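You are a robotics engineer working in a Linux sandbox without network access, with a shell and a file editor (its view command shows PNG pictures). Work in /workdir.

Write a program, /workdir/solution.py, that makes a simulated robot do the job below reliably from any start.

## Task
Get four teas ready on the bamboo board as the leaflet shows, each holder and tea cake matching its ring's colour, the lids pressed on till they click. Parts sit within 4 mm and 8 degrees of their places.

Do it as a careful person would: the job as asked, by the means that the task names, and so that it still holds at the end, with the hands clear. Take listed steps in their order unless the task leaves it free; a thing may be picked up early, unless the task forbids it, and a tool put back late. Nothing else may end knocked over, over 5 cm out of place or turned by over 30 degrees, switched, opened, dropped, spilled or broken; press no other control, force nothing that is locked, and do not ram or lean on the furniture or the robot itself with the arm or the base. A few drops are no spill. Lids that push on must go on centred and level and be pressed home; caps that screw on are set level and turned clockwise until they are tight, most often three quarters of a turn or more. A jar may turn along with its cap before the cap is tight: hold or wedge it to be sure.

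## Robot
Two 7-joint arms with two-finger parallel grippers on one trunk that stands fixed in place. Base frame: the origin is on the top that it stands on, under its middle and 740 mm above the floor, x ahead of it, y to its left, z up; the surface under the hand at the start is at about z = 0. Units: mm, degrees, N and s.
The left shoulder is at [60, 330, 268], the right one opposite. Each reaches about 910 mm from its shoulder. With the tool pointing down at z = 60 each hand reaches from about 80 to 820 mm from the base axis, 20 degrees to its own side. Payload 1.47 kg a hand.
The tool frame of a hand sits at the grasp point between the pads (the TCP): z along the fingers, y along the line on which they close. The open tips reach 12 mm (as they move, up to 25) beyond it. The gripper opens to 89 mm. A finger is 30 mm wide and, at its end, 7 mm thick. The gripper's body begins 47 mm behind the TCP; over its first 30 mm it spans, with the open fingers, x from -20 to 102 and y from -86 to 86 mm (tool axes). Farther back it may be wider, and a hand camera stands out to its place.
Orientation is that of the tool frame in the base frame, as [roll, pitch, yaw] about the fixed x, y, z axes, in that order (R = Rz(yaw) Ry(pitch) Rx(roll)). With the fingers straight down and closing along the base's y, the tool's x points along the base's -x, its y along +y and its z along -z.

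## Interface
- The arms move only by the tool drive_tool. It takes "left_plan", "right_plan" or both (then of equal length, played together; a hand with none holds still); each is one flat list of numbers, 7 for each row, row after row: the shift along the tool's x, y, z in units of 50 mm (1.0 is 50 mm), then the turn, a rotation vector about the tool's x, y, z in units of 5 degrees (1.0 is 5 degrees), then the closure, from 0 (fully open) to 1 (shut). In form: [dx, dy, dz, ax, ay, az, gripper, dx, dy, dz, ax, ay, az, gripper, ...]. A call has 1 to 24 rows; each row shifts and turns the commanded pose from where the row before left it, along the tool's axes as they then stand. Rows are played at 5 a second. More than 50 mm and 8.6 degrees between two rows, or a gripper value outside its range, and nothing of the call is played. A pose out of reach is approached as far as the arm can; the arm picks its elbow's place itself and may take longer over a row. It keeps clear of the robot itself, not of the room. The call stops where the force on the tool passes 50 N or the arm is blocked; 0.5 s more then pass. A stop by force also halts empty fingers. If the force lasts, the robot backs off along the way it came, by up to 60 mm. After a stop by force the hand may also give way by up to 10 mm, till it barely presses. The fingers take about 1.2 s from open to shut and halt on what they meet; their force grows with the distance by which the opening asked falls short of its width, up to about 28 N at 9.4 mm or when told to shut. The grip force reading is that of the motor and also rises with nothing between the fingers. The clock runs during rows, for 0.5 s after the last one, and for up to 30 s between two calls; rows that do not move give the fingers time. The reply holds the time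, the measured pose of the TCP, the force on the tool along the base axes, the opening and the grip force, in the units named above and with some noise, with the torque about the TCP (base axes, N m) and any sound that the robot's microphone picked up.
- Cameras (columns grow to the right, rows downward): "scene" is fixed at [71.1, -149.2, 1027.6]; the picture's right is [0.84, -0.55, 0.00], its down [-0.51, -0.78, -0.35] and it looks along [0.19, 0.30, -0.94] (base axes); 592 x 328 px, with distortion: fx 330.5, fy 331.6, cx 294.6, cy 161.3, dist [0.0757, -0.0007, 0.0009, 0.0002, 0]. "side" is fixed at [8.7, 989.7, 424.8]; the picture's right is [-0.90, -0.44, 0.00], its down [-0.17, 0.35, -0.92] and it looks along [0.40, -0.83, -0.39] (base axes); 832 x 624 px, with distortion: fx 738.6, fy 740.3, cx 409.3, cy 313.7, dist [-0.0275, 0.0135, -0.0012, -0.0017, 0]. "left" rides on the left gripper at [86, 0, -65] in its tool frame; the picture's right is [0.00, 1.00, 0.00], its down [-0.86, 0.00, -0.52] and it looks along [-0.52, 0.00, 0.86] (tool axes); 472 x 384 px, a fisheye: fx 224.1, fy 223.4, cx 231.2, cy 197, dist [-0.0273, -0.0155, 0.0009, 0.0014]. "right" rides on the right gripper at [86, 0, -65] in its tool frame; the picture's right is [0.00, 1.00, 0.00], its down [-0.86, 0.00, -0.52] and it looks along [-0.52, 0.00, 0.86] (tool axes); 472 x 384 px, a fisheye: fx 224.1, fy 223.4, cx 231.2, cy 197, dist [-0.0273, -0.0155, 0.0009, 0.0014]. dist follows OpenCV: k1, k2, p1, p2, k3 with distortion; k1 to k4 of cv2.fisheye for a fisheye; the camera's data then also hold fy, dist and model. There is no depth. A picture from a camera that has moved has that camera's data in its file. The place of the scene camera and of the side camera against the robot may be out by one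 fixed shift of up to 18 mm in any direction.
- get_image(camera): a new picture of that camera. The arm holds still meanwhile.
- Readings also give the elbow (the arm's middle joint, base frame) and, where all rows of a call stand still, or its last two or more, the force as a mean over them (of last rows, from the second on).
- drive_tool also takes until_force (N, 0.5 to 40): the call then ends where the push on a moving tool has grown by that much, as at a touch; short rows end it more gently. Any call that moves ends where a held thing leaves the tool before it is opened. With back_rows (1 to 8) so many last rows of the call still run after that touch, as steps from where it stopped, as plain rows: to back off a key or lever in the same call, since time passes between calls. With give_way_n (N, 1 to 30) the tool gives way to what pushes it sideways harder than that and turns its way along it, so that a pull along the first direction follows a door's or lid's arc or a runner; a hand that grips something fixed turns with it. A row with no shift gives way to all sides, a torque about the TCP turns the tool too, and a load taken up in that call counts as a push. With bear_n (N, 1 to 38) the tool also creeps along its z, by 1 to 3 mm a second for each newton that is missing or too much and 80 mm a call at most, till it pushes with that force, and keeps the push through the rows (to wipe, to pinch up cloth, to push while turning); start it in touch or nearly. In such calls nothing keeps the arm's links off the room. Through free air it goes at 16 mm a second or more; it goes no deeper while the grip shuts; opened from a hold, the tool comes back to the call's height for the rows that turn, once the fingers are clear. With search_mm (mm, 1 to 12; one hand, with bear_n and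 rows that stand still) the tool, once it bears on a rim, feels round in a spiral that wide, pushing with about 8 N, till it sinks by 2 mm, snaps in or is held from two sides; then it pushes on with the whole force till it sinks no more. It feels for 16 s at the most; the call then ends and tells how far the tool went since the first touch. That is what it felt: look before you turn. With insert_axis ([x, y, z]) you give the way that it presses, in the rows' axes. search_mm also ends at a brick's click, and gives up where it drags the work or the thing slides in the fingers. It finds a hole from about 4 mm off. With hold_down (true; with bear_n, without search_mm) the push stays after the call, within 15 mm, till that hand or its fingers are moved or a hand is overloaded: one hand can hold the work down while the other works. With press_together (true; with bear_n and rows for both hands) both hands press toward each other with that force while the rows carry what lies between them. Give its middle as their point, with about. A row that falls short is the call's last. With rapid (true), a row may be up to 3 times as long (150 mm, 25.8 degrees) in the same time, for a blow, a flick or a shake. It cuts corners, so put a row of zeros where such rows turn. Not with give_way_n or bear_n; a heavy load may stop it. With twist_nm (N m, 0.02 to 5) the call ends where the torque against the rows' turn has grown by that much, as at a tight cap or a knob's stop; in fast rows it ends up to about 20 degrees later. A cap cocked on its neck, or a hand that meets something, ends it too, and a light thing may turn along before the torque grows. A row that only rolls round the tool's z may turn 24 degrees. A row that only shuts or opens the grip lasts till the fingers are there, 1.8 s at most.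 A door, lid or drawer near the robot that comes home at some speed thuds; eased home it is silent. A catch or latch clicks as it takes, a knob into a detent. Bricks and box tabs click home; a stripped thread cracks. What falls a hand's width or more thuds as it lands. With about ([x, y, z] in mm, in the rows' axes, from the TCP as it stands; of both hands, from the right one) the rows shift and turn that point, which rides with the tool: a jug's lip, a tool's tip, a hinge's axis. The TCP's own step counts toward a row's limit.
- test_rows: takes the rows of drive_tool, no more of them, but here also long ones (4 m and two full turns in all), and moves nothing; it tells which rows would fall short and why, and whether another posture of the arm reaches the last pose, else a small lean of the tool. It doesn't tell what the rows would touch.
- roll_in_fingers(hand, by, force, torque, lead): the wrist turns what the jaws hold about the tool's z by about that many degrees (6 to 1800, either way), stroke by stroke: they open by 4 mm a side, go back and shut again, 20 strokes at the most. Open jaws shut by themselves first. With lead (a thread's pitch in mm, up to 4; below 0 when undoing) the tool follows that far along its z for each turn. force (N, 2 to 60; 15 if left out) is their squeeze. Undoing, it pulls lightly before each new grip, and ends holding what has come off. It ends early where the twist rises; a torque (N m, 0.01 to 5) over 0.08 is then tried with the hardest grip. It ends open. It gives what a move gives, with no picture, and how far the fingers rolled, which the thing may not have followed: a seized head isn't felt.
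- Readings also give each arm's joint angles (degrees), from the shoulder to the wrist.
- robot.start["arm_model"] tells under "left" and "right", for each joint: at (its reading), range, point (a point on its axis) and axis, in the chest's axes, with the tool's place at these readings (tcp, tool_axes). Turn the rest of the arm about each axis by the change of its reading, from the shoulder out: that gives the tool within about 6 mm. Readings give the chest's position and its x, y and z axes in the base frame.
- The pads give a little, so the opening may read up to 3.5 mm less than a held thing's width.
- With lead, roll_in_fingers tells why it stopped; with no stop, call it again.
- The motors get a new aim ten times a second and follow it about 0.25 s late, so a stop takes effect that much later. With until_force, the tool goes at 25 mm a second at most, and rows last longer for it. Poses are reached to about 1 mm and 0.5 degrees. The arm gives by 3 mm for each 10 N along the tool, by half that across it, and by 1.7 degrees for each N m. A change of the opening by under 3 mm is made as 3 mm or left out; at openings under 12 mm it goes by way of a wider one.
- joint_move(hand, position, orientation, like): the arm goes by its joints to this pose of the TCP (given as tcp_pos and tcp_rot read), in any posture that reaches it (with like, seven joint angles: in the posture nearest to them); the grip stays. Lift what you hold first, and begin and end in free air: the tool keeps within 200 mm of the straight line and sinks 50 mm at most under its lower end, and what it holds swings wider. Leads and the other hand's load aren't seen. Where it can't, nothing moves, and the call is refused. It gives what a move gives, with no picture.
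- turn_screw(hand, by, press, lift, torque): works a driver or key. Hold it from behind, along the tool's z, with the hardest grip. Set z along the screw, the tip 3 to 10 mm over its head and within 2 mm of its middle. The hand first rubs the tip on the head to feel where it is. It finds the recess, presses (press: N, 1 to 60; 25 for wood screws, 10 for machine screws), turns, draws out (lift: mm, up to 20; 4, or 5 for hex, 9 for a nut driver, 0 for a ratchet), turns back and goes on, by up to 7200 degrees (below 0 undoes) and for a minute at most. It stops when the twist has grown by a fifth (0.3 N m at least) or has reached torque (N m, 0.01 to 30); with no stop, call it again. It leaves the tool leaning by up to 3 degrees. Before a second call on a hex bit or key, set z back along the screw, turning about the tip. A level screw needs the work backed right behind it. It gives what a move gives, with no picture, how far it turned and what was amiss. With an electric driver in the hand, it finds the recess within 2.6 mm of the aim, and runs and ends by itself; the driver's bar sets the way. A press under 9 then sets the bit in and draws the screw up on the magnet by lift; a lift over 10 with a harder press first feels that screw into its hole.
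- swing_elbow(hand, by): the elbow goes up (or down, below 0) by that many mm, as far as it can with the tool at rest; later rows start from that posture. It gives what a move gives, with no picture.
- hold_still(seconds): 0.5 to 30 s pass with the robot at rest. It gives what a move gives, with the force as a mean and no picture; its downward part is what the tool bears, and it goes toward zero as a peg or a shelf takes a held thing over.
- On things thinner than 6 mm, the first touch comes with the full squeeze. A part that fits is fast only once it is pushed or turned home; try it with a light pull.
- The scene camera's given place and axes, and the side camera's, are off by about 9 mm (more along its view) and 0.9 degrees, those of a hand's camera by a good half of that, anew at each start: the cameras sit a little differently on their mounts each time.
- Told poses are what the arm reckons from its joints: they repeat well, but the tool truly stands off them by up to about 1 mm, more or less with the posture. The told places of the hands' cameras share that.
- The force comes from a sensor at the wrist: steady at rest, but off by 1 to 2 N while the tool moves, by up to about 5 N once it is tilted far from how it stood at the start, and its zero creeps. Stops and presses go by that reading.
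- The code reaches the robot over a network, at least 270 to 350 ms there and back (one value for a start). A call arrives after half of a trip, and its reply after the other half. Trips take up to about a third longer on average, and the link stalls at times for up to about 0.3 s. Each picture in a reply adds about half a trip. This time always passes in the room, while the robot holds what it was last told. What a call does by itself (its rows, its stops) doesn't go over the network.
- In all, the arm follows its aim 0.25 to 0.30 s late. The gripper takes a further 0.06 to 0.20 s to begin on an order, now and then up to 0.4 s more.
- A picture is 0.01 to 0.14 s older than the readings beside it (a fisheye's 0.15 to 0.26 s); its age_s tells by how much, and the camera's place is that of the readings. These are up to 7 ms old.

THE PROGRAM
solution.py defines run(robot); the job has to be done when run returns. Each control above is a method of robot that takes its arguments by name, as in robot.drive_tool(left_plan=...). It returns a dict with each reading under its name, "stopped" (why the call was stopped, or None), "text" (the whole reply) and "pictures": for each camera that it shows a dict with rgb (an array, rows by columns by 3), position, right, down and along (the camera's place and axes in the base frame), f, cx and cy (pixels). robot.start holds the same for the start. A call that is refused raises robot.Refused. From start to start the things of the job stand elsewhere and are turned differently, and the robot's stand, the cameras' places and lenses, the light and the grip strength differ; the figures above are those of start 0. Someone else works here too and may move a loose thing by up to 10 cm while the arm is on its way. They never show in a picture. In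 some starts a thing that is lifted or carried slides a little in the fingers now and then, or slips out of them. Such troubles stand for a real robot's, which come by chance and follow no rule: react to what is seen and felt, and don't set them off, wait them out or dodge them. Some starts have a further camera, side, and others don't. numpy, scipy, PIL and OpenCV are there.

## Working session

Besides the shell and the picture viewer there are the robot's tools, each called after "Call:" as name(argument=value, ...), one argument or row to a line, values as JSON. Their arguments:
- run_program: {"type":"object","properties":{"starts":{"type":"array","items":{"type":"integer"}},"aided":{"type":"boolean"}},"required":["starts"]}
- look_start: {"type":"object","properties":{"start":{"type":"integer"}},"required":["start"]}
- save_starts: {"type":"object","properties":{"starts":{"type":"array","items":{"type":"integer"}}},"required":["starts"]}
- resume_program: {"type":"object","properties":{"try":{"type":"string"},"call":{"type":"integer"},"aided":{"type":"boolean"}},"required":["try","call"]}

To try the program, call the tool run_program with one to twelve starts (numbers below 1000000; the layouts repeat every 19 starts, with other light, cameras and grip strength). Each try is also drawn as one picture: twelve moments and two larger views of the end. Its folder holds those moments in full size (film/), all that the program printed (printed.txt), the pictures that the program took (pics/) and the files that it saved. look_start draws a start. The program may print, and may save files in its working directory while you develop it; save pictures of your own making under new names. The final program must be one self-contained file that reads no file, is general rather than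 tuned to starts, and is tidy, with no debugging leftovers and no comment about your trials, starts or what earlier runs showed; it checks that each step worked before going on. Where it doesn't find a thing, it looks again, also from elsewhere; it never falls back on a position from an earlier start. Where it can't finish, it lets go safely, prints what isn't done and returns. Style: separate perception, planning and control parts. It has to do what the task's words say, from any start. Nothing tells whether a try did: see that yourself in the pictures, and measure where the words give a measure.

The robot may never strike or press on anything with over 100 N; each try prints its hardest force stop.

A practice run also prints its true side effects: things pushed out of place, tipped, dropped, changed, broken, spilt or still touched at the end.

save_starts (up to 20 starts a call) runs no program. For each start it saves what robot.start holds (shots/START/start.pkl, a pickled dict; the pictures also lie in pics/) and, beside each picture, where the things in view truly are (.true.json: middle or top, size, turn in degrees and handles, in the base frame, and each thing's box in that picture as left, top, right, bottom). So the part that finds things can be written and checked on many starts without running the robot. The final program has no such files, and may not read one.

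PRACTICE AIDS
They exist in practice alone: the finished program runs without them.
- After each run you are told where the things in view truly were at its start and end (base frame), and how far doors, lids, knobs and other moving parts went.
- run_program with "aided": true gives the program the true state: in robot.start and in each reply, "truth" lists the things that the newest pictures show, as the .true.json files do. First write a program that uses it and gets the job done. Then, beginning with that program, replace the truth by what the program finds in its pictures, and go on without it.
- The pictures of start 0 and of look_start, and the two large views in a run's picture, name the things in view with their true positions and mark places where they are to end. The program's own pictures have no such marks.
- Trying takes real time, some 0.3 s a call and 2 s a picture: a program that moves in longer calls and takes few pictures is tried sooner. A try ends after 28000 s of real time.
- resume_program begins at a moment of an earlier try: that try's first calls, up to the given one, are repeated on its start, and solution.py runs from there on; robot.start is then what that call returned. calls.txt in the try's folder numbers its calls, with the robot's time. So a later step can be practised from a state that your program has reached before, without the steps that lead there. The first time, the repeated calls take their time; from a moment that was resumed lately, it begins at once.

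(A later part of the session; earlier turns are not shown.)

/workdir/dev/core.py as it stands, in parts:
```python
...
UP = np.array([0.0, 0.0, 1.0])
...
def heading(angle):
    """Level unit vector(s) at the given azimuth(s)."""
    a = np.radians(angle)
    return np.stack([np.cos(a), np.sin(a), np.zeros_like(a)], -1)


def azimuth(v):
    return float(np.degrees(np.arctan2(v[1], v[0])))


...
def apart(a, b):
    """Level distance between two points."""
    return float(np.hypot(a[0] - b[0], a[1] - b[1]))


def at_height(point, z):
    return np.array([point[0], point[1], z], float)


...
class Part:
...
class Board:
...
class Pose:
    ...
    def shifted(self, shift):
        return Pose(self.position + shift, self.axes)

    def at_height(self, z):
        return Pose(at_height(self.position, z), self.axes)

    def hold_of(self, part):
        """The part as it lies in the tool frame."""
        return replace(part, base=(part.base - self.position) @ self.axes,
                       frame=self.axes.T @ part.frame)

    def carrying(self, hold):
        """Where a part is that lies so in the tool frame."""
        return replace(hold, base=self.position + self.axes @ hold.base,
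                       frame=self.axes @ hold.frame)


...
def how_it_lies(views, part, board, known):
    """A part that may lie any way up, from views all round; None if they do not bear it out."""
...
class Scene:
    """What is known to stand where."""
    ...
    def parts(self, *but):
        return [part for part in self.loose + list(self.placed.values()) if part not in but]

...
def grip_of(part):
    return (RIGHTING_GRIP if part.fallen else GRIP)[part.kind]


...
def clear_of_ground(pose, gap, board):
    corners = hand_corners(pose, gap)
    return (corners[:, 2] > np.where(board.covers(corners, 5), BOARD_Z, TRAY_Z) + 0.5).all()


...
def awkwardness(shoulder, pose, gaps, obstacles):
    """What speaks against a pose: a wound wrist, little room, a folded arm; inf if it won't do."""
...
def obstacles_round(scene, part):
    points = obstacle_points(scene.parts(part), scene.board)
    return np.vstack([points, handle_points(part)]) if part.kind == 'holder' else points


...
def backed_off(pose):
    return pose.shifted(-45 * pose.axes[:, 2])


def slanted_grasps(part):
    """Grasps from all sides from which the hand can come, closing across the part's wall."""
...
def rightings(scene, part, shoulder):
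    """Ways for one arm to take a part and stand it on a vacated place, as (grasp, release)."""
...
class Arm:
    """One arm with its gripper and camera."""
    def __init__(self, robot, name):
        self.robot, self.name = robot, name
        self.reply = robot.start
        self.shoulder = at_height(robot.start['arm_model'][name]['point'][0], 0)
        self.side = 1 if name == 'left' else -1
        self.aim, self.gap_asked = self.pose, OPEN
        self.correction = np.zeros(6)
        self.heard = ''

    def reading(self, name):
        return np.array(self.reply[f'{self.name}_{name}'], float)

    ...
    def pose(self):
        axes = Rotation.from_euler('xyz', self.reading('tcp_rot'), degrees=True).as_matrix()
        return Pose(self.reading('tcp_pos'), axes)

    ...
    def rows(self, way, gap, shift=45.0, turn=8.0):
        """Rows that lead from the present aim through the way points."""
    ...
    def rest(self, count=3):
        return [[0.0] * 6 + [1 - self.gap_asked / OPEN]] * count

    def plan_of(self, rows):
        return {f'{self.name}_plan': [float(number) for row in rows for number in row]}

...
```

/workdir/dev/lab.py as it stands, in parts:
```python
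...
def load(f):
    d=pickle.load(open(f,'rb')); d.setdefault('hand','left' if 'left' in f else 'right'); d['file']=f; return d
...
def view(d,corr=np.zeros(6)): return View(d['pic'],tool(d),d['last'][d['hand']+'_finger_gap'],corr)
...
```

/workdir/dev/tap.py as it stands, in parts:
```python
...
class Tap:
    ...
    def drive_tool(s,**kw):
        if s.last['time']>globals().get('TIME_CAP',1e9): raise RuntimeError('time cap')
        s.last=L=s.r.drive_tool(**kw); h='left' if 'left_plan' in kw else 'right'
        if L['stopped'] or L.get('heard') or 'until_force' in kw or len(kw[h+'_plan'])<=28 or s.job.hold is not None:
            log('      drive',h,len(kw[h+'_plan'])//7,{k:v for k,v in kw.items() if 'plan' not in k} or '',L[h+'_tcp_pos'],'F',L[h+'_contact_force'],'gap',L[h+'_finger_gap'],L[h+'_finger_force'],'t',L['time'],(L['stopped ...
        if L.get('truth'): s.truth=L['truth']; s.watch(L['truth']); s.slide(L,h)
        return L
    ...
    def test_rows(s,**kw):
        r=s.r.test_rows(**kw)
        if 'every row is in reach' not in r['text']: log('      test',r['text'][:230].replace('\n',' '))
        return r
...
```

```bash
cd /workdir; cat dev/e11.py dev/tap.py dev/drops.sh dev/build.py; ls runs | tail -5; ls runs/029* | head -20
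```

```text
# the whole job, with parts dropped on the way
TIME_CAP=2600; SEED=0
_whole=run
def run(robot):
    rng=np.random.default_rng(int(abs(robot.start['left_tcp_pos'][0])*10)+SEED)
    when={k:int(rng.integers(0,4)) for k in STEPS}; count=Counter(); carry=Job.carry
    def dropping(job):
        kind,arm=job.hold.kind,job.arm; count[kind]+=1
        if count[kind]-1!=when[kind]: return carry(job)
        h=carry_height(job.hold); goal=beside(job.release_pose(),kind,h)
        rows=arm.rows(arm.route_to(goal,h),arm.gap_asked,CARRY_PACE)
        cut=int(rng.integers(1,max(len(rows),2)))
        for r in rows[cut:]: r[6]=1-GRIP[kind].wide/OPEN
        arm.gap_asked=GRIP[kind].wide
        arm.play(rows[:cut+3]+arm.rest()); log('DROPPED',job.hold,arm.pose.position)
        raise Setback(f'DROPPED {job.hold}')
    Job.carry=dropping
    _whole(robot)
import pickle, traceback
np.set_printoptions(precision=1,suppress=True,linewidth=200)
LOG=open('log.txt','w')
def log(*a): print(*a,file=LOG,flush=True)
class Tap:
    """records every picture with readings and truth"""
    def __init__(s,robot): s.r=robot; s.n=0; s.last=robot.start; s.truth=None; s.job=None; s.seen=[]; s.latest={}
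    def __getattr__(s,k): return getattr(s.r,k)
    def drive_tool(s,**kw):
        if s.last['time']>globals().get('TIME_CAP',1e9): raise RuntimeError('time cap')
        s.last=L=s.r.drive_tool(**kw); h='left' if 'left_plan' in kw else 'right'
        if L['stopped'] or L.get('heard') or 'until_force' in kw or len(kw[h+'_plan'])<=28 or s.job.hold is not None:
            log('      drive',h,len(kw[h+'_plan'])//7,{k:v for k,v in kw.items() if 'plan' not in k} or '',L[h+'_tcp_pos'],'F',L[h+'_contact_force'],'gap',L[h+'_finger_gap'],L[h+'_finger_force'],'t',L['time'],(L['stopped'] or '')[:110],L.get('heard') or '')
        if L.get('truth'): s.truth=L['truth']; s.watch(L['truth']); s.slide(L,h)
        return L
    def slide(s,L,h):
        hold=s.job.hold
        if hold is None: s.rel=None; return
        P=Pose(np.array(L[h+'_tcp_pos'],float),Rotation.from_euler('xyz',L[h+'_tcp_rot'],degrees=True).as_matrix())
        c=[t for t in L['truth'] if hold.kind in t['name'] and t['name'].startswith(hold.colour) and ('guest' in t['name'])==(hold.kind=='cup')]
        if not c: return
        t=min(c,key=lambda t:np.linalg.norm(np.array(t['centre'])-P.position)); rel=(np.array(t['centre'])-P.position)@P.axes
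        if np.linalg.norm(rel)>130 or (hold.kind=='lid' and getattr(s,'rel',None) is None and np.linalg.norm(rel-hold.base)>14): return
        if hold.kind=='lid' and getattr(s,'rel',None) is None and not STACK[-1:]==['take']: return
        if getattr(s,'rel',None) is None: s.rel=(rel,t['tilt'])
        if STACK[-1:]!=['drop_cake'] and (np.linalg.norm(rel-s.rel[0])>2.5 or abs(t['tilt']-s.rel[1])>2.5):
            log('      SLID',t['name'],rel-s.rel[0],'tilt',t['tilt'],'at',t['centre'],'t',L['time']); s.rel=(rel,t['tilt'])
    def watch(s,truth):
        now=[(t['name'],np.array(t['centre'],float),t['tilt']) for t in truth]
        for t in truth: s.latest[(t['name'],round(t['centre'][0]/40),round(t['centre'][1]/40))]=(s.last['time'],t)
        for n,c,tl in now:
            old=[np.linalg.norm(c-o) for m,o in s.seen if m==n]
            if not old or min(old)>3:
                s.seen.append((n,c))
                if old and s.last['time']>20 and not (s.job.hold is not None and s.job.hold.kind in n): log('      MOVED',n,c,'tilt',tl,'by',round(min(old)))
    def test_rows(s,**kw):
        r=s.r.test_rows(**kw)
        if 'every row is in reach' not in r['text']: log('      test',r['text'][:230].replace('\n',' '))
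        return r
    def get_image(s,camera):
        r=s.r.get_image(camera=camera); s.truth=r.get('truth'); s.watch(s.truth or [])
        arm=[a for a in s.job.arms if a.name==camera]
        pickle.dump(dict(pic=r['pictures'][camera],hand=camera,hold=s.job.hold and vars(s.job.hold),corr=arm and arm[0].correction,stack=list(STACK),scene=pickle.dumps(dump_scene(s.job.scene)),last={k:v for k,v in s.last.items() if k not in('pictures','truth')},truth=s.truth),open(f'v{s.n:03d}_{camera}_{STACK[-1] if STACK else ""}.pkl','wb'))
        log('      pic',s.n,*([s.last[camera+'_tcp_pos'],r['pictures'][camera]['position']-arm[0].pose.position-arm[0].pose.axes@CAMERA_AT] if arm else [])); s.n+=1
        return r
def dump_scene(sc): return dict(board=sc.board and vars(sc.board),loose=[vars(p) for p in sc.loose],placed={k:vars(p) for k,p in sc.placed.items()})
STACK=[]; TAP=None
def true_of(p):
    best=None
    for t in TAP.truth or []:
        if p.kind in t['name'] and t['name'].startswith(p.colour) and ('guest' in t['name'])==(p.kind=='cup'):
            c=np.array(t['centre'],float)
            if p.kind=='holder': c-=12*(p.frame[:,0] if p.fallen else heading(t['yaw']))
            e=p.middle-c
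            if best is None or np.linalg.norm(e)<np.linalg.norm(best[0]): best=(e,t)
    if best is None or np.linalg.norm(best[0])>60: return ''
    e,t=best
    return f' err {e} tilt {t["tilt"]}'+(f' dturn {wrap(p.turn-t["yaw"]):.1f}' if p.kind=='holder' else '')
def show(p): return f'{p} {p.base} turn {p.turn:.0f} tilt {p.tilt:.1f} match {p.match:.2f}'+true_of(p)
def traced(cls,name,after=None):
    f=getattr(cls,name)
    def g(self,*a,**k):
        if not after: log('  '*len(STACK)+name,*[x for x in a if isinstance(x,(str,Part))],f't={TAP.last["time"]}')
        if name not in('look_from','use'): STACK.append(name)
        try: r=f(self,*a,**k)
        except Setback as e: log('   SETBACK in',name,e); raise
        finally:
            if name not in('look_from','use'): STACK.pop()
        if after: after(self,r,*a)
        return r
    setattr(cls,name,g)
def verdict():
    L=sorted(TAP.latest.values(),key=lambda e:-e[0]); b=next((t for _,t in L if 'board' in t['name']),None)
    if b is None: return
    B=Board(at_height(b['centre'],18),b['yaw']); out=[]
    for kind in STEPS:
        row=[]
        for ring in RING_AT:
            def pos(t): return np.array(t['centre'],float)-12*heading(t['yaw'])*(kind=='holder')
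            t=next((t for _,t in L if kind in t['name'] and ('guest' in t['name'])==(kind=='cup') and t['name'].split()[0] in(ring,'white') and apart(pos(t),B.ring(ring))<25),None)
            row.append('--' if t is None else f"{apart(pos(t),B.ring(ring)):.1f}"+(f"/{wrap(t['yaw']-B.turn):.0f}" if kind=='holder' else '')+(f" z{t['foot_top_z'][0]}" if abs(t['foot_top_z'][0]-SEAT_Z[kind])>1 else '')+(f" tilt{t['tilt']}" if t['tilt']>2 else ''))
        out.append(kind+' '+' '.join(row))
    print('VERDICT',' | '.join(out)); log('VERDICT',' | '.join(out))
_run=run
def run(robot):
    global TAP
    TAP=Tap(robot); init=Job.__init__
    def new(self,robot): init(self,robot); TAP.job=self
    Job.__init__=new
    AFTER=dict(examine=lambda j,r,p: log('    examined',show(p),'->',r and show(r),r and r.fallen),plan_righting=lambda j,r,p: (r:=(r[0].grasp,r[1])) and log('    righting',j.arm.name,'grasp',r[0].position,round(r[0].turn),r[0].lean,'release',r[1].position,round(r[1].turn),r[1].lean,'tilt',round(r[1].carrying(r[0].hold_of(p)).tilt),'low',round(r[1].carrying(r[0].hold_of(p)).lowest)),approach=lambda j,t,*a: log('    plan',j.arm.name,show(t.part),t.ring,f'turn {t.grasp.turn:.0f} lean {t.grasp.lean[1]:.0f} -> {wrap(t.turn-t.part.turn+t.grasp.turn):.0f}'),
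       check_hold=lambda j,r,v: log('    hold',j.hold.base,show(v.tool.carrying(j.hold))),
       check_placed=lambda j,r,k,ring: log('    placed',show(j.scene.placed[k,ring]),'off ring',(j.scene.placed[k,ring].base-j.scene.board.ring(ring))[:2]),
       calibrate_camera=lambda j,r: log('    calibrated',j.arm.name,np.round(j.arm.correction,2).tolist(),j.scene.board),
       get_ready=lambda j,*r: [log('    loose',show(p)) for p in j.scene.loose if TAP.last['time']<130])
    for n,f in list(vars(Job).items()):
        if callable(f) and not n.startswith('_') and n not in ('run','nearest_arm','next_pair','release_pose','seat','missing','place_next','look_from','use','park','hiding','arms_for','plans','pairs','attend_to_fallen','close_on','work','search','report'): traced(Job,n,AFTER.get(n))
    traced(Scene,'refit_placed',lambda s,r,v,k,ring,*a: log('    refit',r,show(s.placed[k,ring])) if (k,ring) in s.placed else 0)
    traced(Scene,'refit_board',lambda s,r,*a: log('    board',r,s.board.centre,round(s.board.turn,1)))
    close=fit_close
    def logged(view,part,others):
        r=close(view,part,others); log('    close',r and show(r)); return r
    globals()['fit_close']=logged
    try: _run(TAP); verdict()
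    except Exception: print(traceback.format_exc()[-300:]); log(traceback.format_exc())
for r in "$@"; do echo "=== $r"; grep -E "DROPPED|RESULT|examined|righting g|righting [lr]|^SETBACK|SETBACK in (place_next|recover|approach|take|set_down|carry) |Traceback" runs/$r/log.txt | sed -E 's/ turn -?[0-9]+//g; s/\[ +/[/g; s/ +/ /g; s/\.[0-9]([] ])/\1/g; s/^ examined ([a-z]+ [a-z]+ \[[^]]*\]) tilt [0-9.]+ match ([0-9.]+)[^>]*->/ ex \1 \2 ->/; s/white //g' | cut -c1-170; done
import sys,glob
s=''.join(open(f).read() for f in sorted(glob.glob('/workdir/src/*.py')))
open('/workdir/dev/core.py','w').write(s)
for extra in sys.argv[1:]: s+='\n\n'+open(f'/workdir/dev/{extra}.py').read()
open('/workdir/solution.py','w').write(s)
029_start13
029_start14
029_start5
029_start6
029_start9
runs/029_start1:
calls.txt
film
film.png
log.txt
pics
printed.txt
solution.py
v000_right_locate_board.pkl
v001_right_calibrate_camera.pkl
v002_right_calibrate_camera.pkl
v003_right_calibrate_camera.pkl
v004_right_calibrate_camera.pkl
v005_right_survey.pkl
v006_right_survey.pkl
v007_left_calibrate_camera.pkl
v008_left_calibrate_camera.pkl
v009_left_calibrate_camera.pkl
v010_left_calibrate_camera.pkl
v011_left_survey.pkl
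```

```bash
cd /workdir; cat runs/029_start13/printed.txt | head -30; grep -n "fell short" runs/029_start13/log.txt | head -5; n=$(grep -n "fell short" runs/029_start13/log.txt | head -1 | cut -d: -f1); sed -n "$((n-22)),$((n+22))p" runs/029_start13/log.txt | cut -c1-220; cat dev/t23.py
```

```text
Setback: DROPPED green holder.
Setback: DROPPED white cup.
Setback: the right arm fell short.
Setback: the right arm fell short.
Setback: the right arm fell short.
Setback: the right arm fell short.
Setback: the right arm fell short.
Setback: the right arm fell short.
Setback: the right arm fell short.
Setback: the right arm fell short.
The hand could not be taken away: the right arm fell short.
Not done: the cup at the green ring.
Not done: the cup at the yellow ring.
Not done: the cup at the red ring.
Not done: the cup at the blue ring.
Not done: the cake at the green ring.
Not done: the cake at the yellow ring.
Not done: the cake at the red ring.
Not done: the cake at the blue ring.
Not done: the lid at the green ring.
Not done: the lid at the yellow ring.
Not done: the lid at the red ring.
Not done: the lid at the blue ring.
VERDICT holder 1.2/-1 1.6/-1 0.6/0 0.6/-1 | cup -- -- -- -- | cake -- -- -- -- | lid -- -- -- --
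336:   SETBACK in stand_elsewhere the right arm fell short
337:   SETBACK in follow_up the right arm fell short
338:   SETBACK in recover the right arm fell short
346:   SETBACK in recover the right arm fell short
354:   SETBACK in recover the right arm fell short
      pic 73 [243.3, 56.9, 149.9] [-0.2  0.2 -0.1]
    board True [280.   37.4  18. ] -91.7
    refit False white cup [229.6  94.9  12. ] turn 20 tilt 0.0 match 0.00
    seen_in_place cup blue t=538.2
      pic 74 [239.9, -54.6, 150.0] [-0.   0.4  0.3]
    board True [279.7  37.1  18. ] -91.7
    refit False white cup [226.3 -17.3  12. ] turn 20 tilt 0.0 match 0.00
      pic 75 [266.3, -23.8, 150.3] [ 0.  -0.1  0. ]
    board True [279.8  37.5  18. ] -91.7
    refit False white cup [226.4 -16.9  12. ] turn 20 tilt 0.0 match 0.00
  follow_up cup t=546.0
      pic 76 [329.1, -115.4, 112.9] [-0.4 -0.1  0.1]
      pic 77 [270.1, -122.2, 113.4] [-0.3  0.2 -0.2]
      pic 78 [309.5, -171.6, 113.2] [-0.5  0.5 -0.1]
    examined white cup [ 326.1 -109.9   34.8] turn 136 tilt 93.8 match 0.64 err [-1.5 -4.4 -5.6] tilt 90 -> white cup [ 328.7 -105.7   38.1] turn -43 tilt 90.8 match 0.72 err [ 0.5  0.4 -0.5] tilt 90 True
    stand_elsewhere white cup t=570.7
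    righting right grasp [ 262.  -159.7   67.9] 16 [ 54.7 -18.1   0. ] release [ 226.4 -159.5   88.6] 0 [-12.5  49.3   0. ] tilt 0 low 4
      drive right 9 {'until_force': 5} [262.2, -160.0, 68.5] F [0.1, 0.0, -0.3] gap 24.4 0.0 t 590.7  
      drive right 3  [261.9, -160.7, 68.7] F [-0.3, 0.1, 0.4] gap 5.7 25.6 t 592.7  
      MOVED white cup lid [ 337. -173.   13.] tilt 0 by 6
      drive right 5  [262.0, -159.8, 83.2] F [-0.3, -0.2, -0.1] gap 5.7 25.9 t 594.6  
      drive right 9  [261.9, -159.6, 88.6] F [-0.1, 0.1, -0.3] gap 5.7 25.7 t 595.6  
   SETBACK in stand_elsewhere the right arm fell short
   SETBACK in follow_up the right arm fell short
   SETBACK in recover the right arm fell short
recover t=595.6
      drive right 3  [262.1, -159.6, 88.6] F [-0.1, 0.0, -0.2] gap 5.7 26.2 t 597.0  
      drive right 5  [262.1, -159.6, 89.4] F [-0.2, 0.0, -0.4] gap 5.7 25.7 t 598.0  
      drive right 4  [262.1, -159.6, 89.4] F [-0.3, 0.0, -0.3] gap 5.7 25.4 t 599.1  
      drive right 4  [262.1, -159.6, 89.4] F [-0.2, -0.1, -0.3] gap 5.7 25.7 t 600.1  
      drive right 4  [262.1, -159.6, 89.4] F [-0.2, -0.2, -0.4] gap 5.7 25.3 t 601.1  
      drive right 11  [262.1, -159.6, 89.4] F [-0.2, -0.1, -0.4] gap 5.7 25.4 t 602.2  
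   SETBACK in recover the right arm fell short
recover t=602.2
      drive right 3  [262.1, -159.6, 89.4] F [-0.1, 0.1, -0.4] gap 5.7 25.8 t 603.6  
      drive right 5  [262.1, -159.6, 89.4] F [-0.1, -0.1, -0.4] gap 5.7 25.8 t 604.6  
      drive right 4  [262.1, -159.6, 89.4] F [-0.2, -0.1, -0.5] gap 5.7 25.6 t 605.7  
      drive right 4  [262.1, -159.6, 89.4] F [-0.3, -0.1, -0.5] gap 5.7 25.6 t 606.7  
      drive right 4  [262.1, -159.6, 89.4] F [-0.2, 0.0, -0.3] gap 5.7 25.5 t 607.8  
      drive right 11  [262.1, -159.6, 89.4] F [-0.2, -0.1, -0.4] gap 5.7 25.5 t 608.8  
   SETBACK in recover the right arm fell short
recover t=608.8
      drive right 3  [262.1, -159.6, 89.4] F [-0.1, -0.2, -0.3] gap 5.7 26.0 t 610.2  
      drive right 5  [262.1, -159.6, 89.4] F [-0.3, -0.2, -0.5] gap 5.7 25.8 t 611.2  
      drive right 4  [262.1, -159.6, 89.4] F [-0.1, -0.2, -0.4] gap 5.7 25.7 t 612.3  
from lab import *
np.set_printoptions(precision=0)
for run in sorted(glob.glob(f'runs/{sys.argv[1]}')):
    J={'left':[],'right':[]}
    for f in sorted(glob.glob(f'{run}/v*.pkl')):
        d=load(f); h=d['hand']; j=d['last'][h+'_joint angles']; J[h].append(j)
        if len(sys.argv)>2 and int(sys.argv[2])<=int(os.path.basename(f)[1:4])<=int(sys.argv[3]): T=tool(d); print(os.path.basename(f)[:22].ljust(22),T.position,round(T.turn),T.lean[:2],np.array(j),np.array(d['last'][h+'_elbow']))
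    for h in J: a=np.array(J[h]); print(run[5:],h[0],a.min(0),a.max(0))
```

```bash
cd /workdir; python3 dev/t23.py 029_start13 72 82; grep -n "" runs/029_start13/calls.txt | awk '{print}' | grep -n -E " 59[0-9]\.| 58[0-9]\.| 57[0-9]\." | cut -c1-200 | head -30; head -3 runs/029_start13/calls.txt | cut -c1-200; ls runs/029_start13/film
```

```text
v072_right_seen_in_pla [269.  88. 150.] 170 [0. 0.] [  30.    6.   34.  124.   -5.   51. -103.] [ 110. -267.  555.]
v073_right_seen_in_pla [243.  57. 150.] 110 [0. 0.] [ 32.  -2.  33. 133.   2.  49. -47.] [  73. -288.  562.]
v074_right_seen_in_pla [240. -55. 150.] 110 [0. 0.] [ 32. -23.  25. 151.  12.  51. -63.] [ -12. -349.  556.]
v075_right_seen_in_pla [266. -24. 150.] 170 [0. 0.] [  39.  -14.   17.  144.    5.   49. -118.] [  36. -331.  565.]
v076_right_examine.pkl [ 329. -115.  113.] 39 [-0.  0.] [ 15. -14.  24. 152.   9.  42.  -6.] [  28. -316.  564.]
v077_right_examine.pkl [ 270. -122.  113.] 153 [0. 0.] [  39.  -24.    7.  161.    4.   43. -111.] [   0. -370.  557.]
v078_right_examine.pkl [ 310. -172.  113.] -77 [-0. -0.] [-13. -34.  48. 159.  32.  50.  84.] [ -61. -262.  532.]
029_start13 l [ -32.  -70.  -46.  132.  -42.   28. -109.] [ 74.   7.  40. 181.  28.  87. 109.]
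029_start13 r [ -14.  -68.  -46.  122.  -35.   27. -126.] [ 57.  10.  48. 181.  32.  80. 142.]
285:285:285 570.7 s drive_tool
286:286:286 571.1 s get_image
287:287:287 581.7 s test_rows
288:288:288 588.1 s drive_tool
289:289:289 590.7 s drive_tool
290:290:290 592.7 s drive_tool
291:291:291 594.6 s drive_tool
292:292:292 595.6 s drive_tool
293:293:293 597.0 s drive_tool
294:294:294 598.0 s drive_tool
295:295:295 599.1 s drive_tool
1 5.5 s drive_tool
2 9.3 s drive_tool
3 15.0 s drive_tool
00_0s.png
01_27s.png
02_55s.png
03_99s.png
04_128s.png
05_161s.png
06_202s.png
07_252s.png
08_313s.png
09_442s.png
10_549s.png
11_648s.png
```

```bash
cd /workdir; cat dev/lab.py
```

```text
import sys,pickle,glob,time,os; sys.path.insert(0,'/workdir/dev')
import core
from core import *
np.set_printoptions(precision=2,suppress=True,linewidth=200)
def load(f):
    d=pickle.load(open(f,'rb')); d.setdefault('hand','left' if 'left' in f else 'right'); d['file']=f; return d
def tool(d):
    h=d['hand']; return Pose(np.array(d['last'][h+'_tcp_pos'],float),Rotation.from_euler('xyz',d['last'][h+'_tcp_rot'],degrees=True).as_matrix())
def view(d,corr=np.zeros(6)): return View(d['pic'],tool(d),d['last'][d['hand']+'_finger_gap'],corr)
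def truth_parts(tr,off=12):
    out=[]
    for t in tr:
        n=t['name']; c=np.array(t['centre'],float)
        kind='holder' if 'holder' in n else 'cake' if 'cake' in n else 'lid' if 'lid' in n else 'cup' if 'guest cup' in n else None
        if not kind: continue
        if kind=='holder': c=c-off*heading(t['yaw'])
        p=Part(kind,n.split()[0],at_height(c,t['foot_top_z'][0]),turned(t["yaw"]*UP),match=1.0); p.true_tilt=t['tilt']; out.append(p)
    return out
def truth_board(tr):
    for t in tr:
        if 'board' in t['name']: return Board(at_height(t['centre'],18),t['yaw'])
def calib(run,h):
    D=[load(f) for f in sorted(glob.glob(f'{run}/v*_{h}_cal*.pkl')+glob.glob(f'{run}/v*_{h}_first.pkl'))]
    V=[view(d) for d in D]
    return calibrate(V,truth_board(D[0]['truth'])),truth_board(D[0]['truth'])
def draw(v,rgb,parts,scale=3,gain=1.5,others=None):
    im=cv2.resize(np.clip(rgb[:,:,::-1]*float(gain),0,255).astype(np.uint8),None,fx=scale,fy=scale,interpolation=cv2.INTER_CUBIC)
    for p in parts:
        pts,n,off,sh=part_edges(v,p,1.5,[q for q in (others or parts) if q is not p])
        for (u,w),o in zip((v.project(pts)[0]+.5)*scale-.5,off):
            cv2.circle(im,(int(round(u)),int(round(w))),1,(255,0,255) if np.isfinite(o) else (0,0,255),-1)
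    return im
def crop(v,im,p,scale,size=480):
    u=(v.project(p.on_axis(p.height/2))[0]*scale).astype(int)+size
    return cv2.copyMakeBorder(im,size,size,size,size,0)[u[1]-size//2:u[1]+size//2,u[0]-size//2:u[0]+size//2]
def sheet(ims,cols,out='/tmp/m.png'):
    ims=list(ims)
    while len(ims)%cols: ims.append(ims[0]*0)
    cv2.imwrite(out,np.vstack([np.hstack(ims[i:i+cols]) for i in range(0,len(ims),cols)]))
```

```bash
cd /workdir; cat > dev/e12.py <<'EOF'
np.set_printoptions(precision=1,suppress=True,linewidth=200)
def run(robot):
    robot.start['arm_model']={'left':{'point':[[60,330,0]]},'right':{'point':[[60,-330,0]]}}
    arm=Arm(robot,'right'); arm.gap_asked=0
    def st(tag): print(tag,arm.pose.position,round(arm.pose.turn),arm.pose.lean,arm.reading('joint angles'),arm.reading('elbow'),arm.gap)
    st('start')
    def test(tag,way,**k): print(tag,robot.test_rows(**arm.plan_of(arm.rows(way,0,**k)))['text'][:400].replace('\n',' '))
    up=arm.pose.at_height(210)
    test('long',[up],shift=400,turn=120); test('short',[up],shift=25)
    r=arm.robot.drive_tool(**arm.plan_of(arm.rows([arm.pose.shifted(30*UP)],0,25)+arm.rest())); arm.reply=r; print(r['text'][:700]); st('up')
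    arm.aim=arm.pose
    out=arm.pose.shifted(40*heading(azimuth(arm.pose.position-arm.shoulder))+40*UP)
    test('out',[out],shift=25)
    try:
        arm.reply=robot.swing_elbow(hand='right',by=400); st('swing'); print(arm.reply['text'][:200])
    except robot.Refused as e: print('refused',e)
    arm.aim=arm.pose
    r=arm.robot.drive_tool(**arm.plan_of(arm.rows([arm.pose.shifted(30*UP)],0,25)+arm.rest())); arm.reply=r; st('up')
    arm.aim=arm.pose
    r=arm.robot.drive_tool(**arm.plan_of(arm.rows([out],0,25)+arm.rest())); arm.reply=r; st('out')
    arm.aim=arm.pose
    r=arm.robot.drive_tool(**arm.plan_of(arm.rows([arm.pose.at_height(210)],0,25)+arm.rest())); arm.reply=r; st('up')
EOF
python3 dev/build.py e12
```

```text
(no output)
```

Call:
resume_program(
  try="029_start13",
  call=292,
)

```text
start 13: the program ran to its end; ended at 604 s after 8 calls; force stops 0; side effects: tea cup yellow is still touched; picture: runs/030_start13/film.png
truly, at the start (base frame, mm): bamboo cup board middle [280.0, 37.0, 9.0], turned -92.0 degrees; blue cup holder middle [191.0, 417.0, 25.0], turned 8.0 degrees; white guest cup middle [433.0, 419.0, 41.0], turned -129.0 degrees; blue tea cake middle [374.0, -257.0, 14.0], turned 1.0 degrees; green cup holder middle [215.0, 273.0, 25.0], turned -101.0 degrees; white guest cup middle [436.0, 269.0, 41.0], turned -49.0 degrees; green tea cake middle [294.0, -259.0, 14.0], turned 1.0 degrees; yellow cup holder middle [224.0, -181.0, 25.0], turned 76.0 degrees; white guest cup middle [445.0, -181.0, 41.0], turned -129.0 degrees; yellow tea cake middle [282.0, 341.0, 14.0], turned 1.0 degrees; red cup holder middle [227.0, -340.0, 25.0], turned -74.0 degrees; white guest cup middle [448.0, -331.0, 41.0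], turned -49.0 degrees; red tea cake middle [362.0, 343.0, 14.0], turned 1.0 degrees; white cup lid middle [320.0, 430.0, 13.0], turned 1.0 degrees; white cup lid middle [324.0, 254.0, 13.0], turned 1.0 degrees; white cup lid middle [332.0, -170.0, 13.0], turned 1.0 degrees
truly, at the end (base frame, mm): bamboo cup board middle [280.0, 37.0, 9.0], turned -92.0 degrees; blue cup holder middle [226.0, -29.0, 29.0], turned -93.0 degrees; white guest cup middle [433.0, 419.0, 41.0], turned -129.0 degrees; blue tea cake middle [374.0, -257.0, 14.0], turned 1.0 degrees; green cup holder middle [333.0, 78.0, 29.0], turned -93.0 degrees; white guest cup middle [436.0, 269.0, 41.0], turned -49.0 degrees; green tea cake middle [294.0, -259.0, 14.0], turned 1.0 degrees; yellow cup holder middle [328.0, -32.0, 29.0], turned -93.0 degrees; white guest cup middle [334.0, -106.0, 179.0], turned 139.0 degrees; yellow tea cake middle [282.0, 341.0, 14.0], turned 1.0 degrees; red cup holder middle [229.0, 83.0, 29.0], turned -92.0 degrees; white guest cup middle [448.0, -331.0, 41.0], turned -49.0 degrees; red tea cake middle [362.0, 343.0, 14.0], turned 1.0 degrees; white cup lid middle [320.0, 430.0, 13.0], turned 1.0 degrees; white cup lid middle [324.0, 254.0, 13.0], turned 1.0 degrees; white cup lid middle [337.0, -173.0, 13.0], turned 1.0 degrees
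start [ 261.9 -159.7   88.5] 16 [ 54.5 -17.6   0. ] [-13.6 -19.8  14.4 175.6  79.9  63.8 -81.3] [  12.9 -304.9  560.9] 5.7
long right hand would fall short: row 1 (row 1: the arm would meet the robot's body; short by 121.0 mm and 0.0 degrees; another posture of the arm reaches the last pose)
short right hand would fall short: row 1, 2, 3, 4, 5 (row 1: the arm would meet the robot's body; short by 24.0 mm and 0.0 degrees; another posture of the arm reaches the last pose)
time: 597.3
left_tcp_pos: [378.1, 651.6, 259.2]
left_tcp_rot: [-179.8, 0.1, 90.3]
left_contact_force: [-0.8, 0.0, -0.8]
left_moment: [0.0, -0.13, 0.01]
left_finger_gap: 88.9
left_finger_force: 0.1
left_joint angles: [-19.5, -4.7, -24.9, 116.4, -2.2, 68.0, 46.7]
left_elbow: [75.0, 358.9, 563.8]
right_tcp_pos: [262.2, -159.4, 89.5]
right_tcp_rot: [-124.0, -15.0, 7.7]
right_contact_force: [0.0, -0.2, -0.2]
right_moment: [0.02, 0.0, 0.0]
right_finger_gap: 5.7
right_finger_force: 25.6
right_joint angles: [-13.6, -20.1, 14.3, 175.7, 79.8, 63.9, -81.0]
right_elbow: [12.0, -305.0, 561.0]
right hand out of reach, approached as far as the arm can: row 1 (row 1: the arm would meet the robot's body; sho
up [ 262.2 -159.4   89.5] 16 [ 54.5 -17.6   0. ] [-13.6 -20.1  14.3 175.7  79.8  63.9 -81. ] [  12. -305.  561.] 5.7
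out every row is in reach
swing [ 262.2 -159.4   89.5] 16 [ 54.5 -17.6   0. ] [-13.6 -20.1  14.3 175.7  79.8  63.9 -81. ] [  12. -305.  561.] 5.7
time: 598.8
left_tcp_pos: [378.1, 651.6, 259.2]
left_tcp_rot: [-179.8, 0.1, 90.3]
left_contact_force: [-0.6, -0.2, -0.8]
left_moment: [0.03, -0.11, 0.01]
left_finger_gap: 88.9
left_finger_force: 0.1
l
up [ 262.2 -159.4   89.5] 16 [ 54.5 -17.6   0. ] [-13.6 -20.1  14.3 175.7  79.8  63.9 -81. ] [  12. -305.  561.] 5.7
out [ 292.  -133.9  129.9] 16 [ 54.4 -18.1   0. ] [ -9.8 -26.   16.9 171.3  81.1  65.  -69.9] [ -18.9 -301.   553. ] 5.7
up [ 292.6 -133.7  209.5] 16 [ 54.4 -18.1  -0. ] [ -9.7 -43.8  12.2 169.2  70.7  74.8 -51.2] [-102.1 -291.   515. ] 5.7
```

```bash
cd /workdir; grep -l "no hand can take" runs/029_*/log.txt; for r in $(grep -l "no hand can take" runs/029_*/log.txt); do n=$(grep -n "no hand can take" $r | head -1 | cut -d: -f1); echo $r; sed -n "$((n-12)),$((n+1))p" $r | cut -c1-260; grep -c "test " $r; done; ls runs | grep 029
```

```text
runs/029_start1/log.txt
runs/029_start10/log.txt
runs/029_start9/log.txt
runs/029_start1/log.txt
      drive left 4 {'until_force': 2} [319.5, -20.1, 93.9] F [0.6, -0.6, -0.2] gap 26.2 16.4 t 1092.5  
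  drop_cake t=1092.5
      drive left 3  [319.4, -19.9, 93.8] F [0.5, -0.7, 0.1] gap 28.5 0.2 t 1094.0  
      drive left 3  [319.4, -19.9, 93.7] F [0.4, -0.4, 0.0] gap 21.8 0.1 t 1095.9  
  seen_in_place cake yellow t=1098.1
      pic 130 [271.1, 36.9, 149.8] [-0.5 -1.  -0.7]
    board True [272.1  39.5  18. ] -94.5
    refit True white cup [319.3 -19.6  12. ] turn -7 tilt 0.0 match 0.98 err [-0.7 -0.6 -0.1] tilt 0
    refit True yellow cake [320.3 -19.   18. ] turn -50 tilt 0.0 match 0.76 err [ 1.3 -0.  -0.2] tilt 0
    placed yellow cake [320.3 -19.   18. ] turn -50 tilt 0.0 match 0.76 err [ 1.3 -0.  -0.2] tilt 0 off ring [0.8 1.5]
correct cake yellow t=1100.6
  stand_elsewhere green cake t=1100.6
   SETBACK in plan_righting no hand can take the green cake
   SETBACK in stand_elsewhere no hand can take the green cake
0
runs/029_start10/log.txt
  follow_up cake t=790.0
      pic 102 [191.3, 574.4, 55.6] [ 0.5  0.9 -0.5]
      drive left 1  [139.7, 545.5, 55.6] F [0.7, -0.1, 0.5] gap 88.8 0.0 t 804.2  
      pic 103 [139.7, 545.5, 55.6] [ 0.9  1.2 -0.6]
      pic 104 [195.4, 515.5, 56.0] [ 0.7  1.3 -0.6]
    examined green cake [175.7 543.9   0. ] turn 0 tilt 0.0 match 0.64 -> None None
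      pic 105 [314.9, 308.1, 59.5] [ 0.6  1.4 -1.1]
      drive left 1  [268.3, 344.1, 59.4] F [0.4, 0.1, 0.7] gap 88.8 0.0 t 837.1  
      pic 106 [268.3, 344.1, 59.4] [ 1.1  1.1 -0.9]
      pic 107 [262.5, 281.2, 59.3] [ 0.9  1.1 -0.7]
    examined red cake [281.6 311.4   4. ] turn 0 tilt 0.0 match 0.89 err [-4.4  4.4 -2.2] tilt 148 -> red cake [279.2 310.3  23.1] turn 144 tilt 131.8 match 0.82 err [-0.4 -0.3  0.5] tilt 148 True
    stand_elsewhere red cake t=847.7
   SETBACK in plan_righting no hand can take the red cake
   SETBACK in stand_elsewhere no hand can take the red cake
0
runs/029_start9/log.txt
DROPPED red cake [279.4 255.7 148.9]
recover t=790.4
      drive left 3  [279.5, 255.7, 148.9] F [0.3, -0.3, 0.0] gap 43.6 0.1 t 791.8  
      pic 101 [279.3, 255.9, 210.6] [-0.6  1.2 -0.9]
  look_in_seats red cake t=795.8
  follow_up cake t=795.8
      pic 102 [300.4, 314.6, 59.2] [-0.1  1.3 -1. ]
      drive left 2  [253.4, 349.0, 58.9] F [0.1, -0.5, -0.1] gap 88.8 0.0 t 809.3  
      pic 103 [253.4, 349.0, 58.9] [ 0.   1.3 -0.8]
      pic 104 [248.7, 285.8, 58.5] [ 0.1  1.7 -0.5]
    examined red cake [266.  316.9   4. ] turn 0 tilt 0.0 match 0.74 err [-5.   1.9 -2.2] tilt 127 -> red cake [264.2 312.5  22. ] turn 153 tilt 134.5 match 0.82 err [-0.1 -0.5 -0.9] tilt 127 True
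    stand_elsewhere red cake t=821.4
   SETBACK in plan_righting no hand can take the red cake
   SETBACK in stand_elsewhere no hand can take the red cake
77
029_start1
029_start10
029_start11
029_start13
029_start14
029_start5
029_start6
029_start9
```

```bash
cd /workdir; python3 dev/build.py; cat > dev/t35.py <<'EOF'
# why are there no rightings?  t35.py run picno kind colour x y z tilt azimuth
from lab import *
run,n=sys.argv[1],int(sys.argv[2])
d=load(glob.glob(f'runs/{run}/v{n:03d}*')[0]); S=pickle.loads(d['scene'])
sc=Scene(); sc.board=Board(**S['board']); sc.loose=[Part(**p) for p in S['loose']]; sc.placed={k:Part(**p) for k,p in S['placed'].items()}
d0=load(sorted(glob.glob(f'runs/{run}/v01[2-3]*'))[-1]); S0=pickle.loads(d0['scene'])
sc.vacated=[p['base'] for p in S0['loose'] if all(apart(p['base'],q.base)>15 for q in sc.loose)]
print('vacated',sc.vacated)
for p in sc.loose: print(p,p.base,round(p.tilt),p.fallen)
part=[p for p in sc.loose if p.fallen][0]
V=[view(load(glob.glob(f'runs/{run}/v{k:03d}*')[0]),d['corr']) for k in range(n-2,n+1)]
sc.loose.remove(part); part=how_it_lies(V,part,sc.board,sc.parts()); sc.loose.append(part); print('lies',part.middle,part.tilt,part.lowest)
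grip=grip_of(part); at_source=obstacles_round(sc,part)
G=list(slanted_grasps(part)); print('grasps',len(G)); G=[g for g in G if clear_of_ground(g,grip.wide,sc.board)]; print('clear of ground',len(G))
for sh in (np.array([60,330,0.]),np.array([60,-330,0.])):
    ok=[g for g in G if np.isfinite(max(awkwardness(sh,p,(grip.wide,grip.width),at_source) for p in (g,backed_off(g))))]; print('free',len(ok))
    R=list(rightings(sc,part,sh)); print('rightings',len(R))
    for g,r in R[:12:3]: print('  ',g.position,round(g.turn),g.lean,'->',r.position,round(r.turn),r.lean,round(r.carrying(g.hold_of(part)).tilt))
EOF
python3 dev/t35.py 029_start10 107; python3 dev/t35.py 029_start9 104; grep "test " runs/029_start9/log.txt | sed -E 's/[0-9]+(\.[0-9])?/N/g; s/(N, )+//g' | sort | uniq -c | sort -rn | head
```

```text
vacated [array([ 445.66, -327.39,    4.  ]), array([ 446.37, -176.28,    4.  ]), array([ 222.27, -183.31,    4.  ]), array([ 222.15, -318.81,    4.  ]), array([448.35, 421.21,   4.  ]), array([447.23, 270.71,   4.  ]), array([205.08, 283.65,   4.  ]), array([208.32, 394.67,   4.  ]), array([375.68, 346.95,   4.  ])]
white lid [ 333.9  -163.37    4.  ] 0 False
white lid [ 332.47 -341.13    4.  ] 0 False
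green cake [ 292.42 -251.96    4.  ] 0 False
blue cake [ 372.71 -252.8     4.  ] 0 False
white lid [334.68 259.07   4.  ] 0 False
white lid [336.3  434.68   4.  ] 0 False
yellow cake [295.48 347.27   4.  ] 0 False
red cake [281.63 311.39   4.  ] 0 True
lies [285.58 306.73  16.53] 131.75817492682077 5.406714687566552
grasps 438
clear of ground 92
free 0
rightings 0
free 0
rightings 0
vacated [array([ 446.12, -330.4 ,    4.  ]), array([ 441.94, -180.33,    4.  ]), array([ 218.82, -193.54,    4.  ]), array([ 222.38, -329.87,    4.  ]), array([428.04, 419.38,   4.  ]), array([432.09, 268.84,   4.  ]), array([177.15, 251.02,   4.  ]), array([178.43, 357.22,   4.  ]), array([357.26, 342.92,   4.  ])]
white lid [ 329.94 -170.64    4.  ] 0 False
white lid [ 334.82 -346.38    4.  ] 0 False
green cake [ 291.42 -260.08    4.  ] 0 False
blue cake [ 371.39 -257.21    4.  ] 0 False
white lid [319.46 252.7    4.  ] 0 False
white lid [315.62 429.05   4.  ] 0 False
yellow cake [276.89 340.22   4.  ] 0 False
green cake [174.89 543.37   0.  ] 0 False
red cake [265.99 316.93   4.  ] 0 True
lies [270.95 314.45  15.09] 134.46993866688626 4.04082651095683
grasps 436
clear of ground 69
free 0
rightings 0
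free 0
rightings 0
     62       test left hand would fall short: row N (row N: joint N at its end (N is at the shoulder); short by N mm and N degrees; another posture of the arm reaches the last pose)
     15       test left hand would fall short: row N (row N: the arm would meet the robot's body; short by N mm and N degrees; another posture of the arm reaches the last pose)
```

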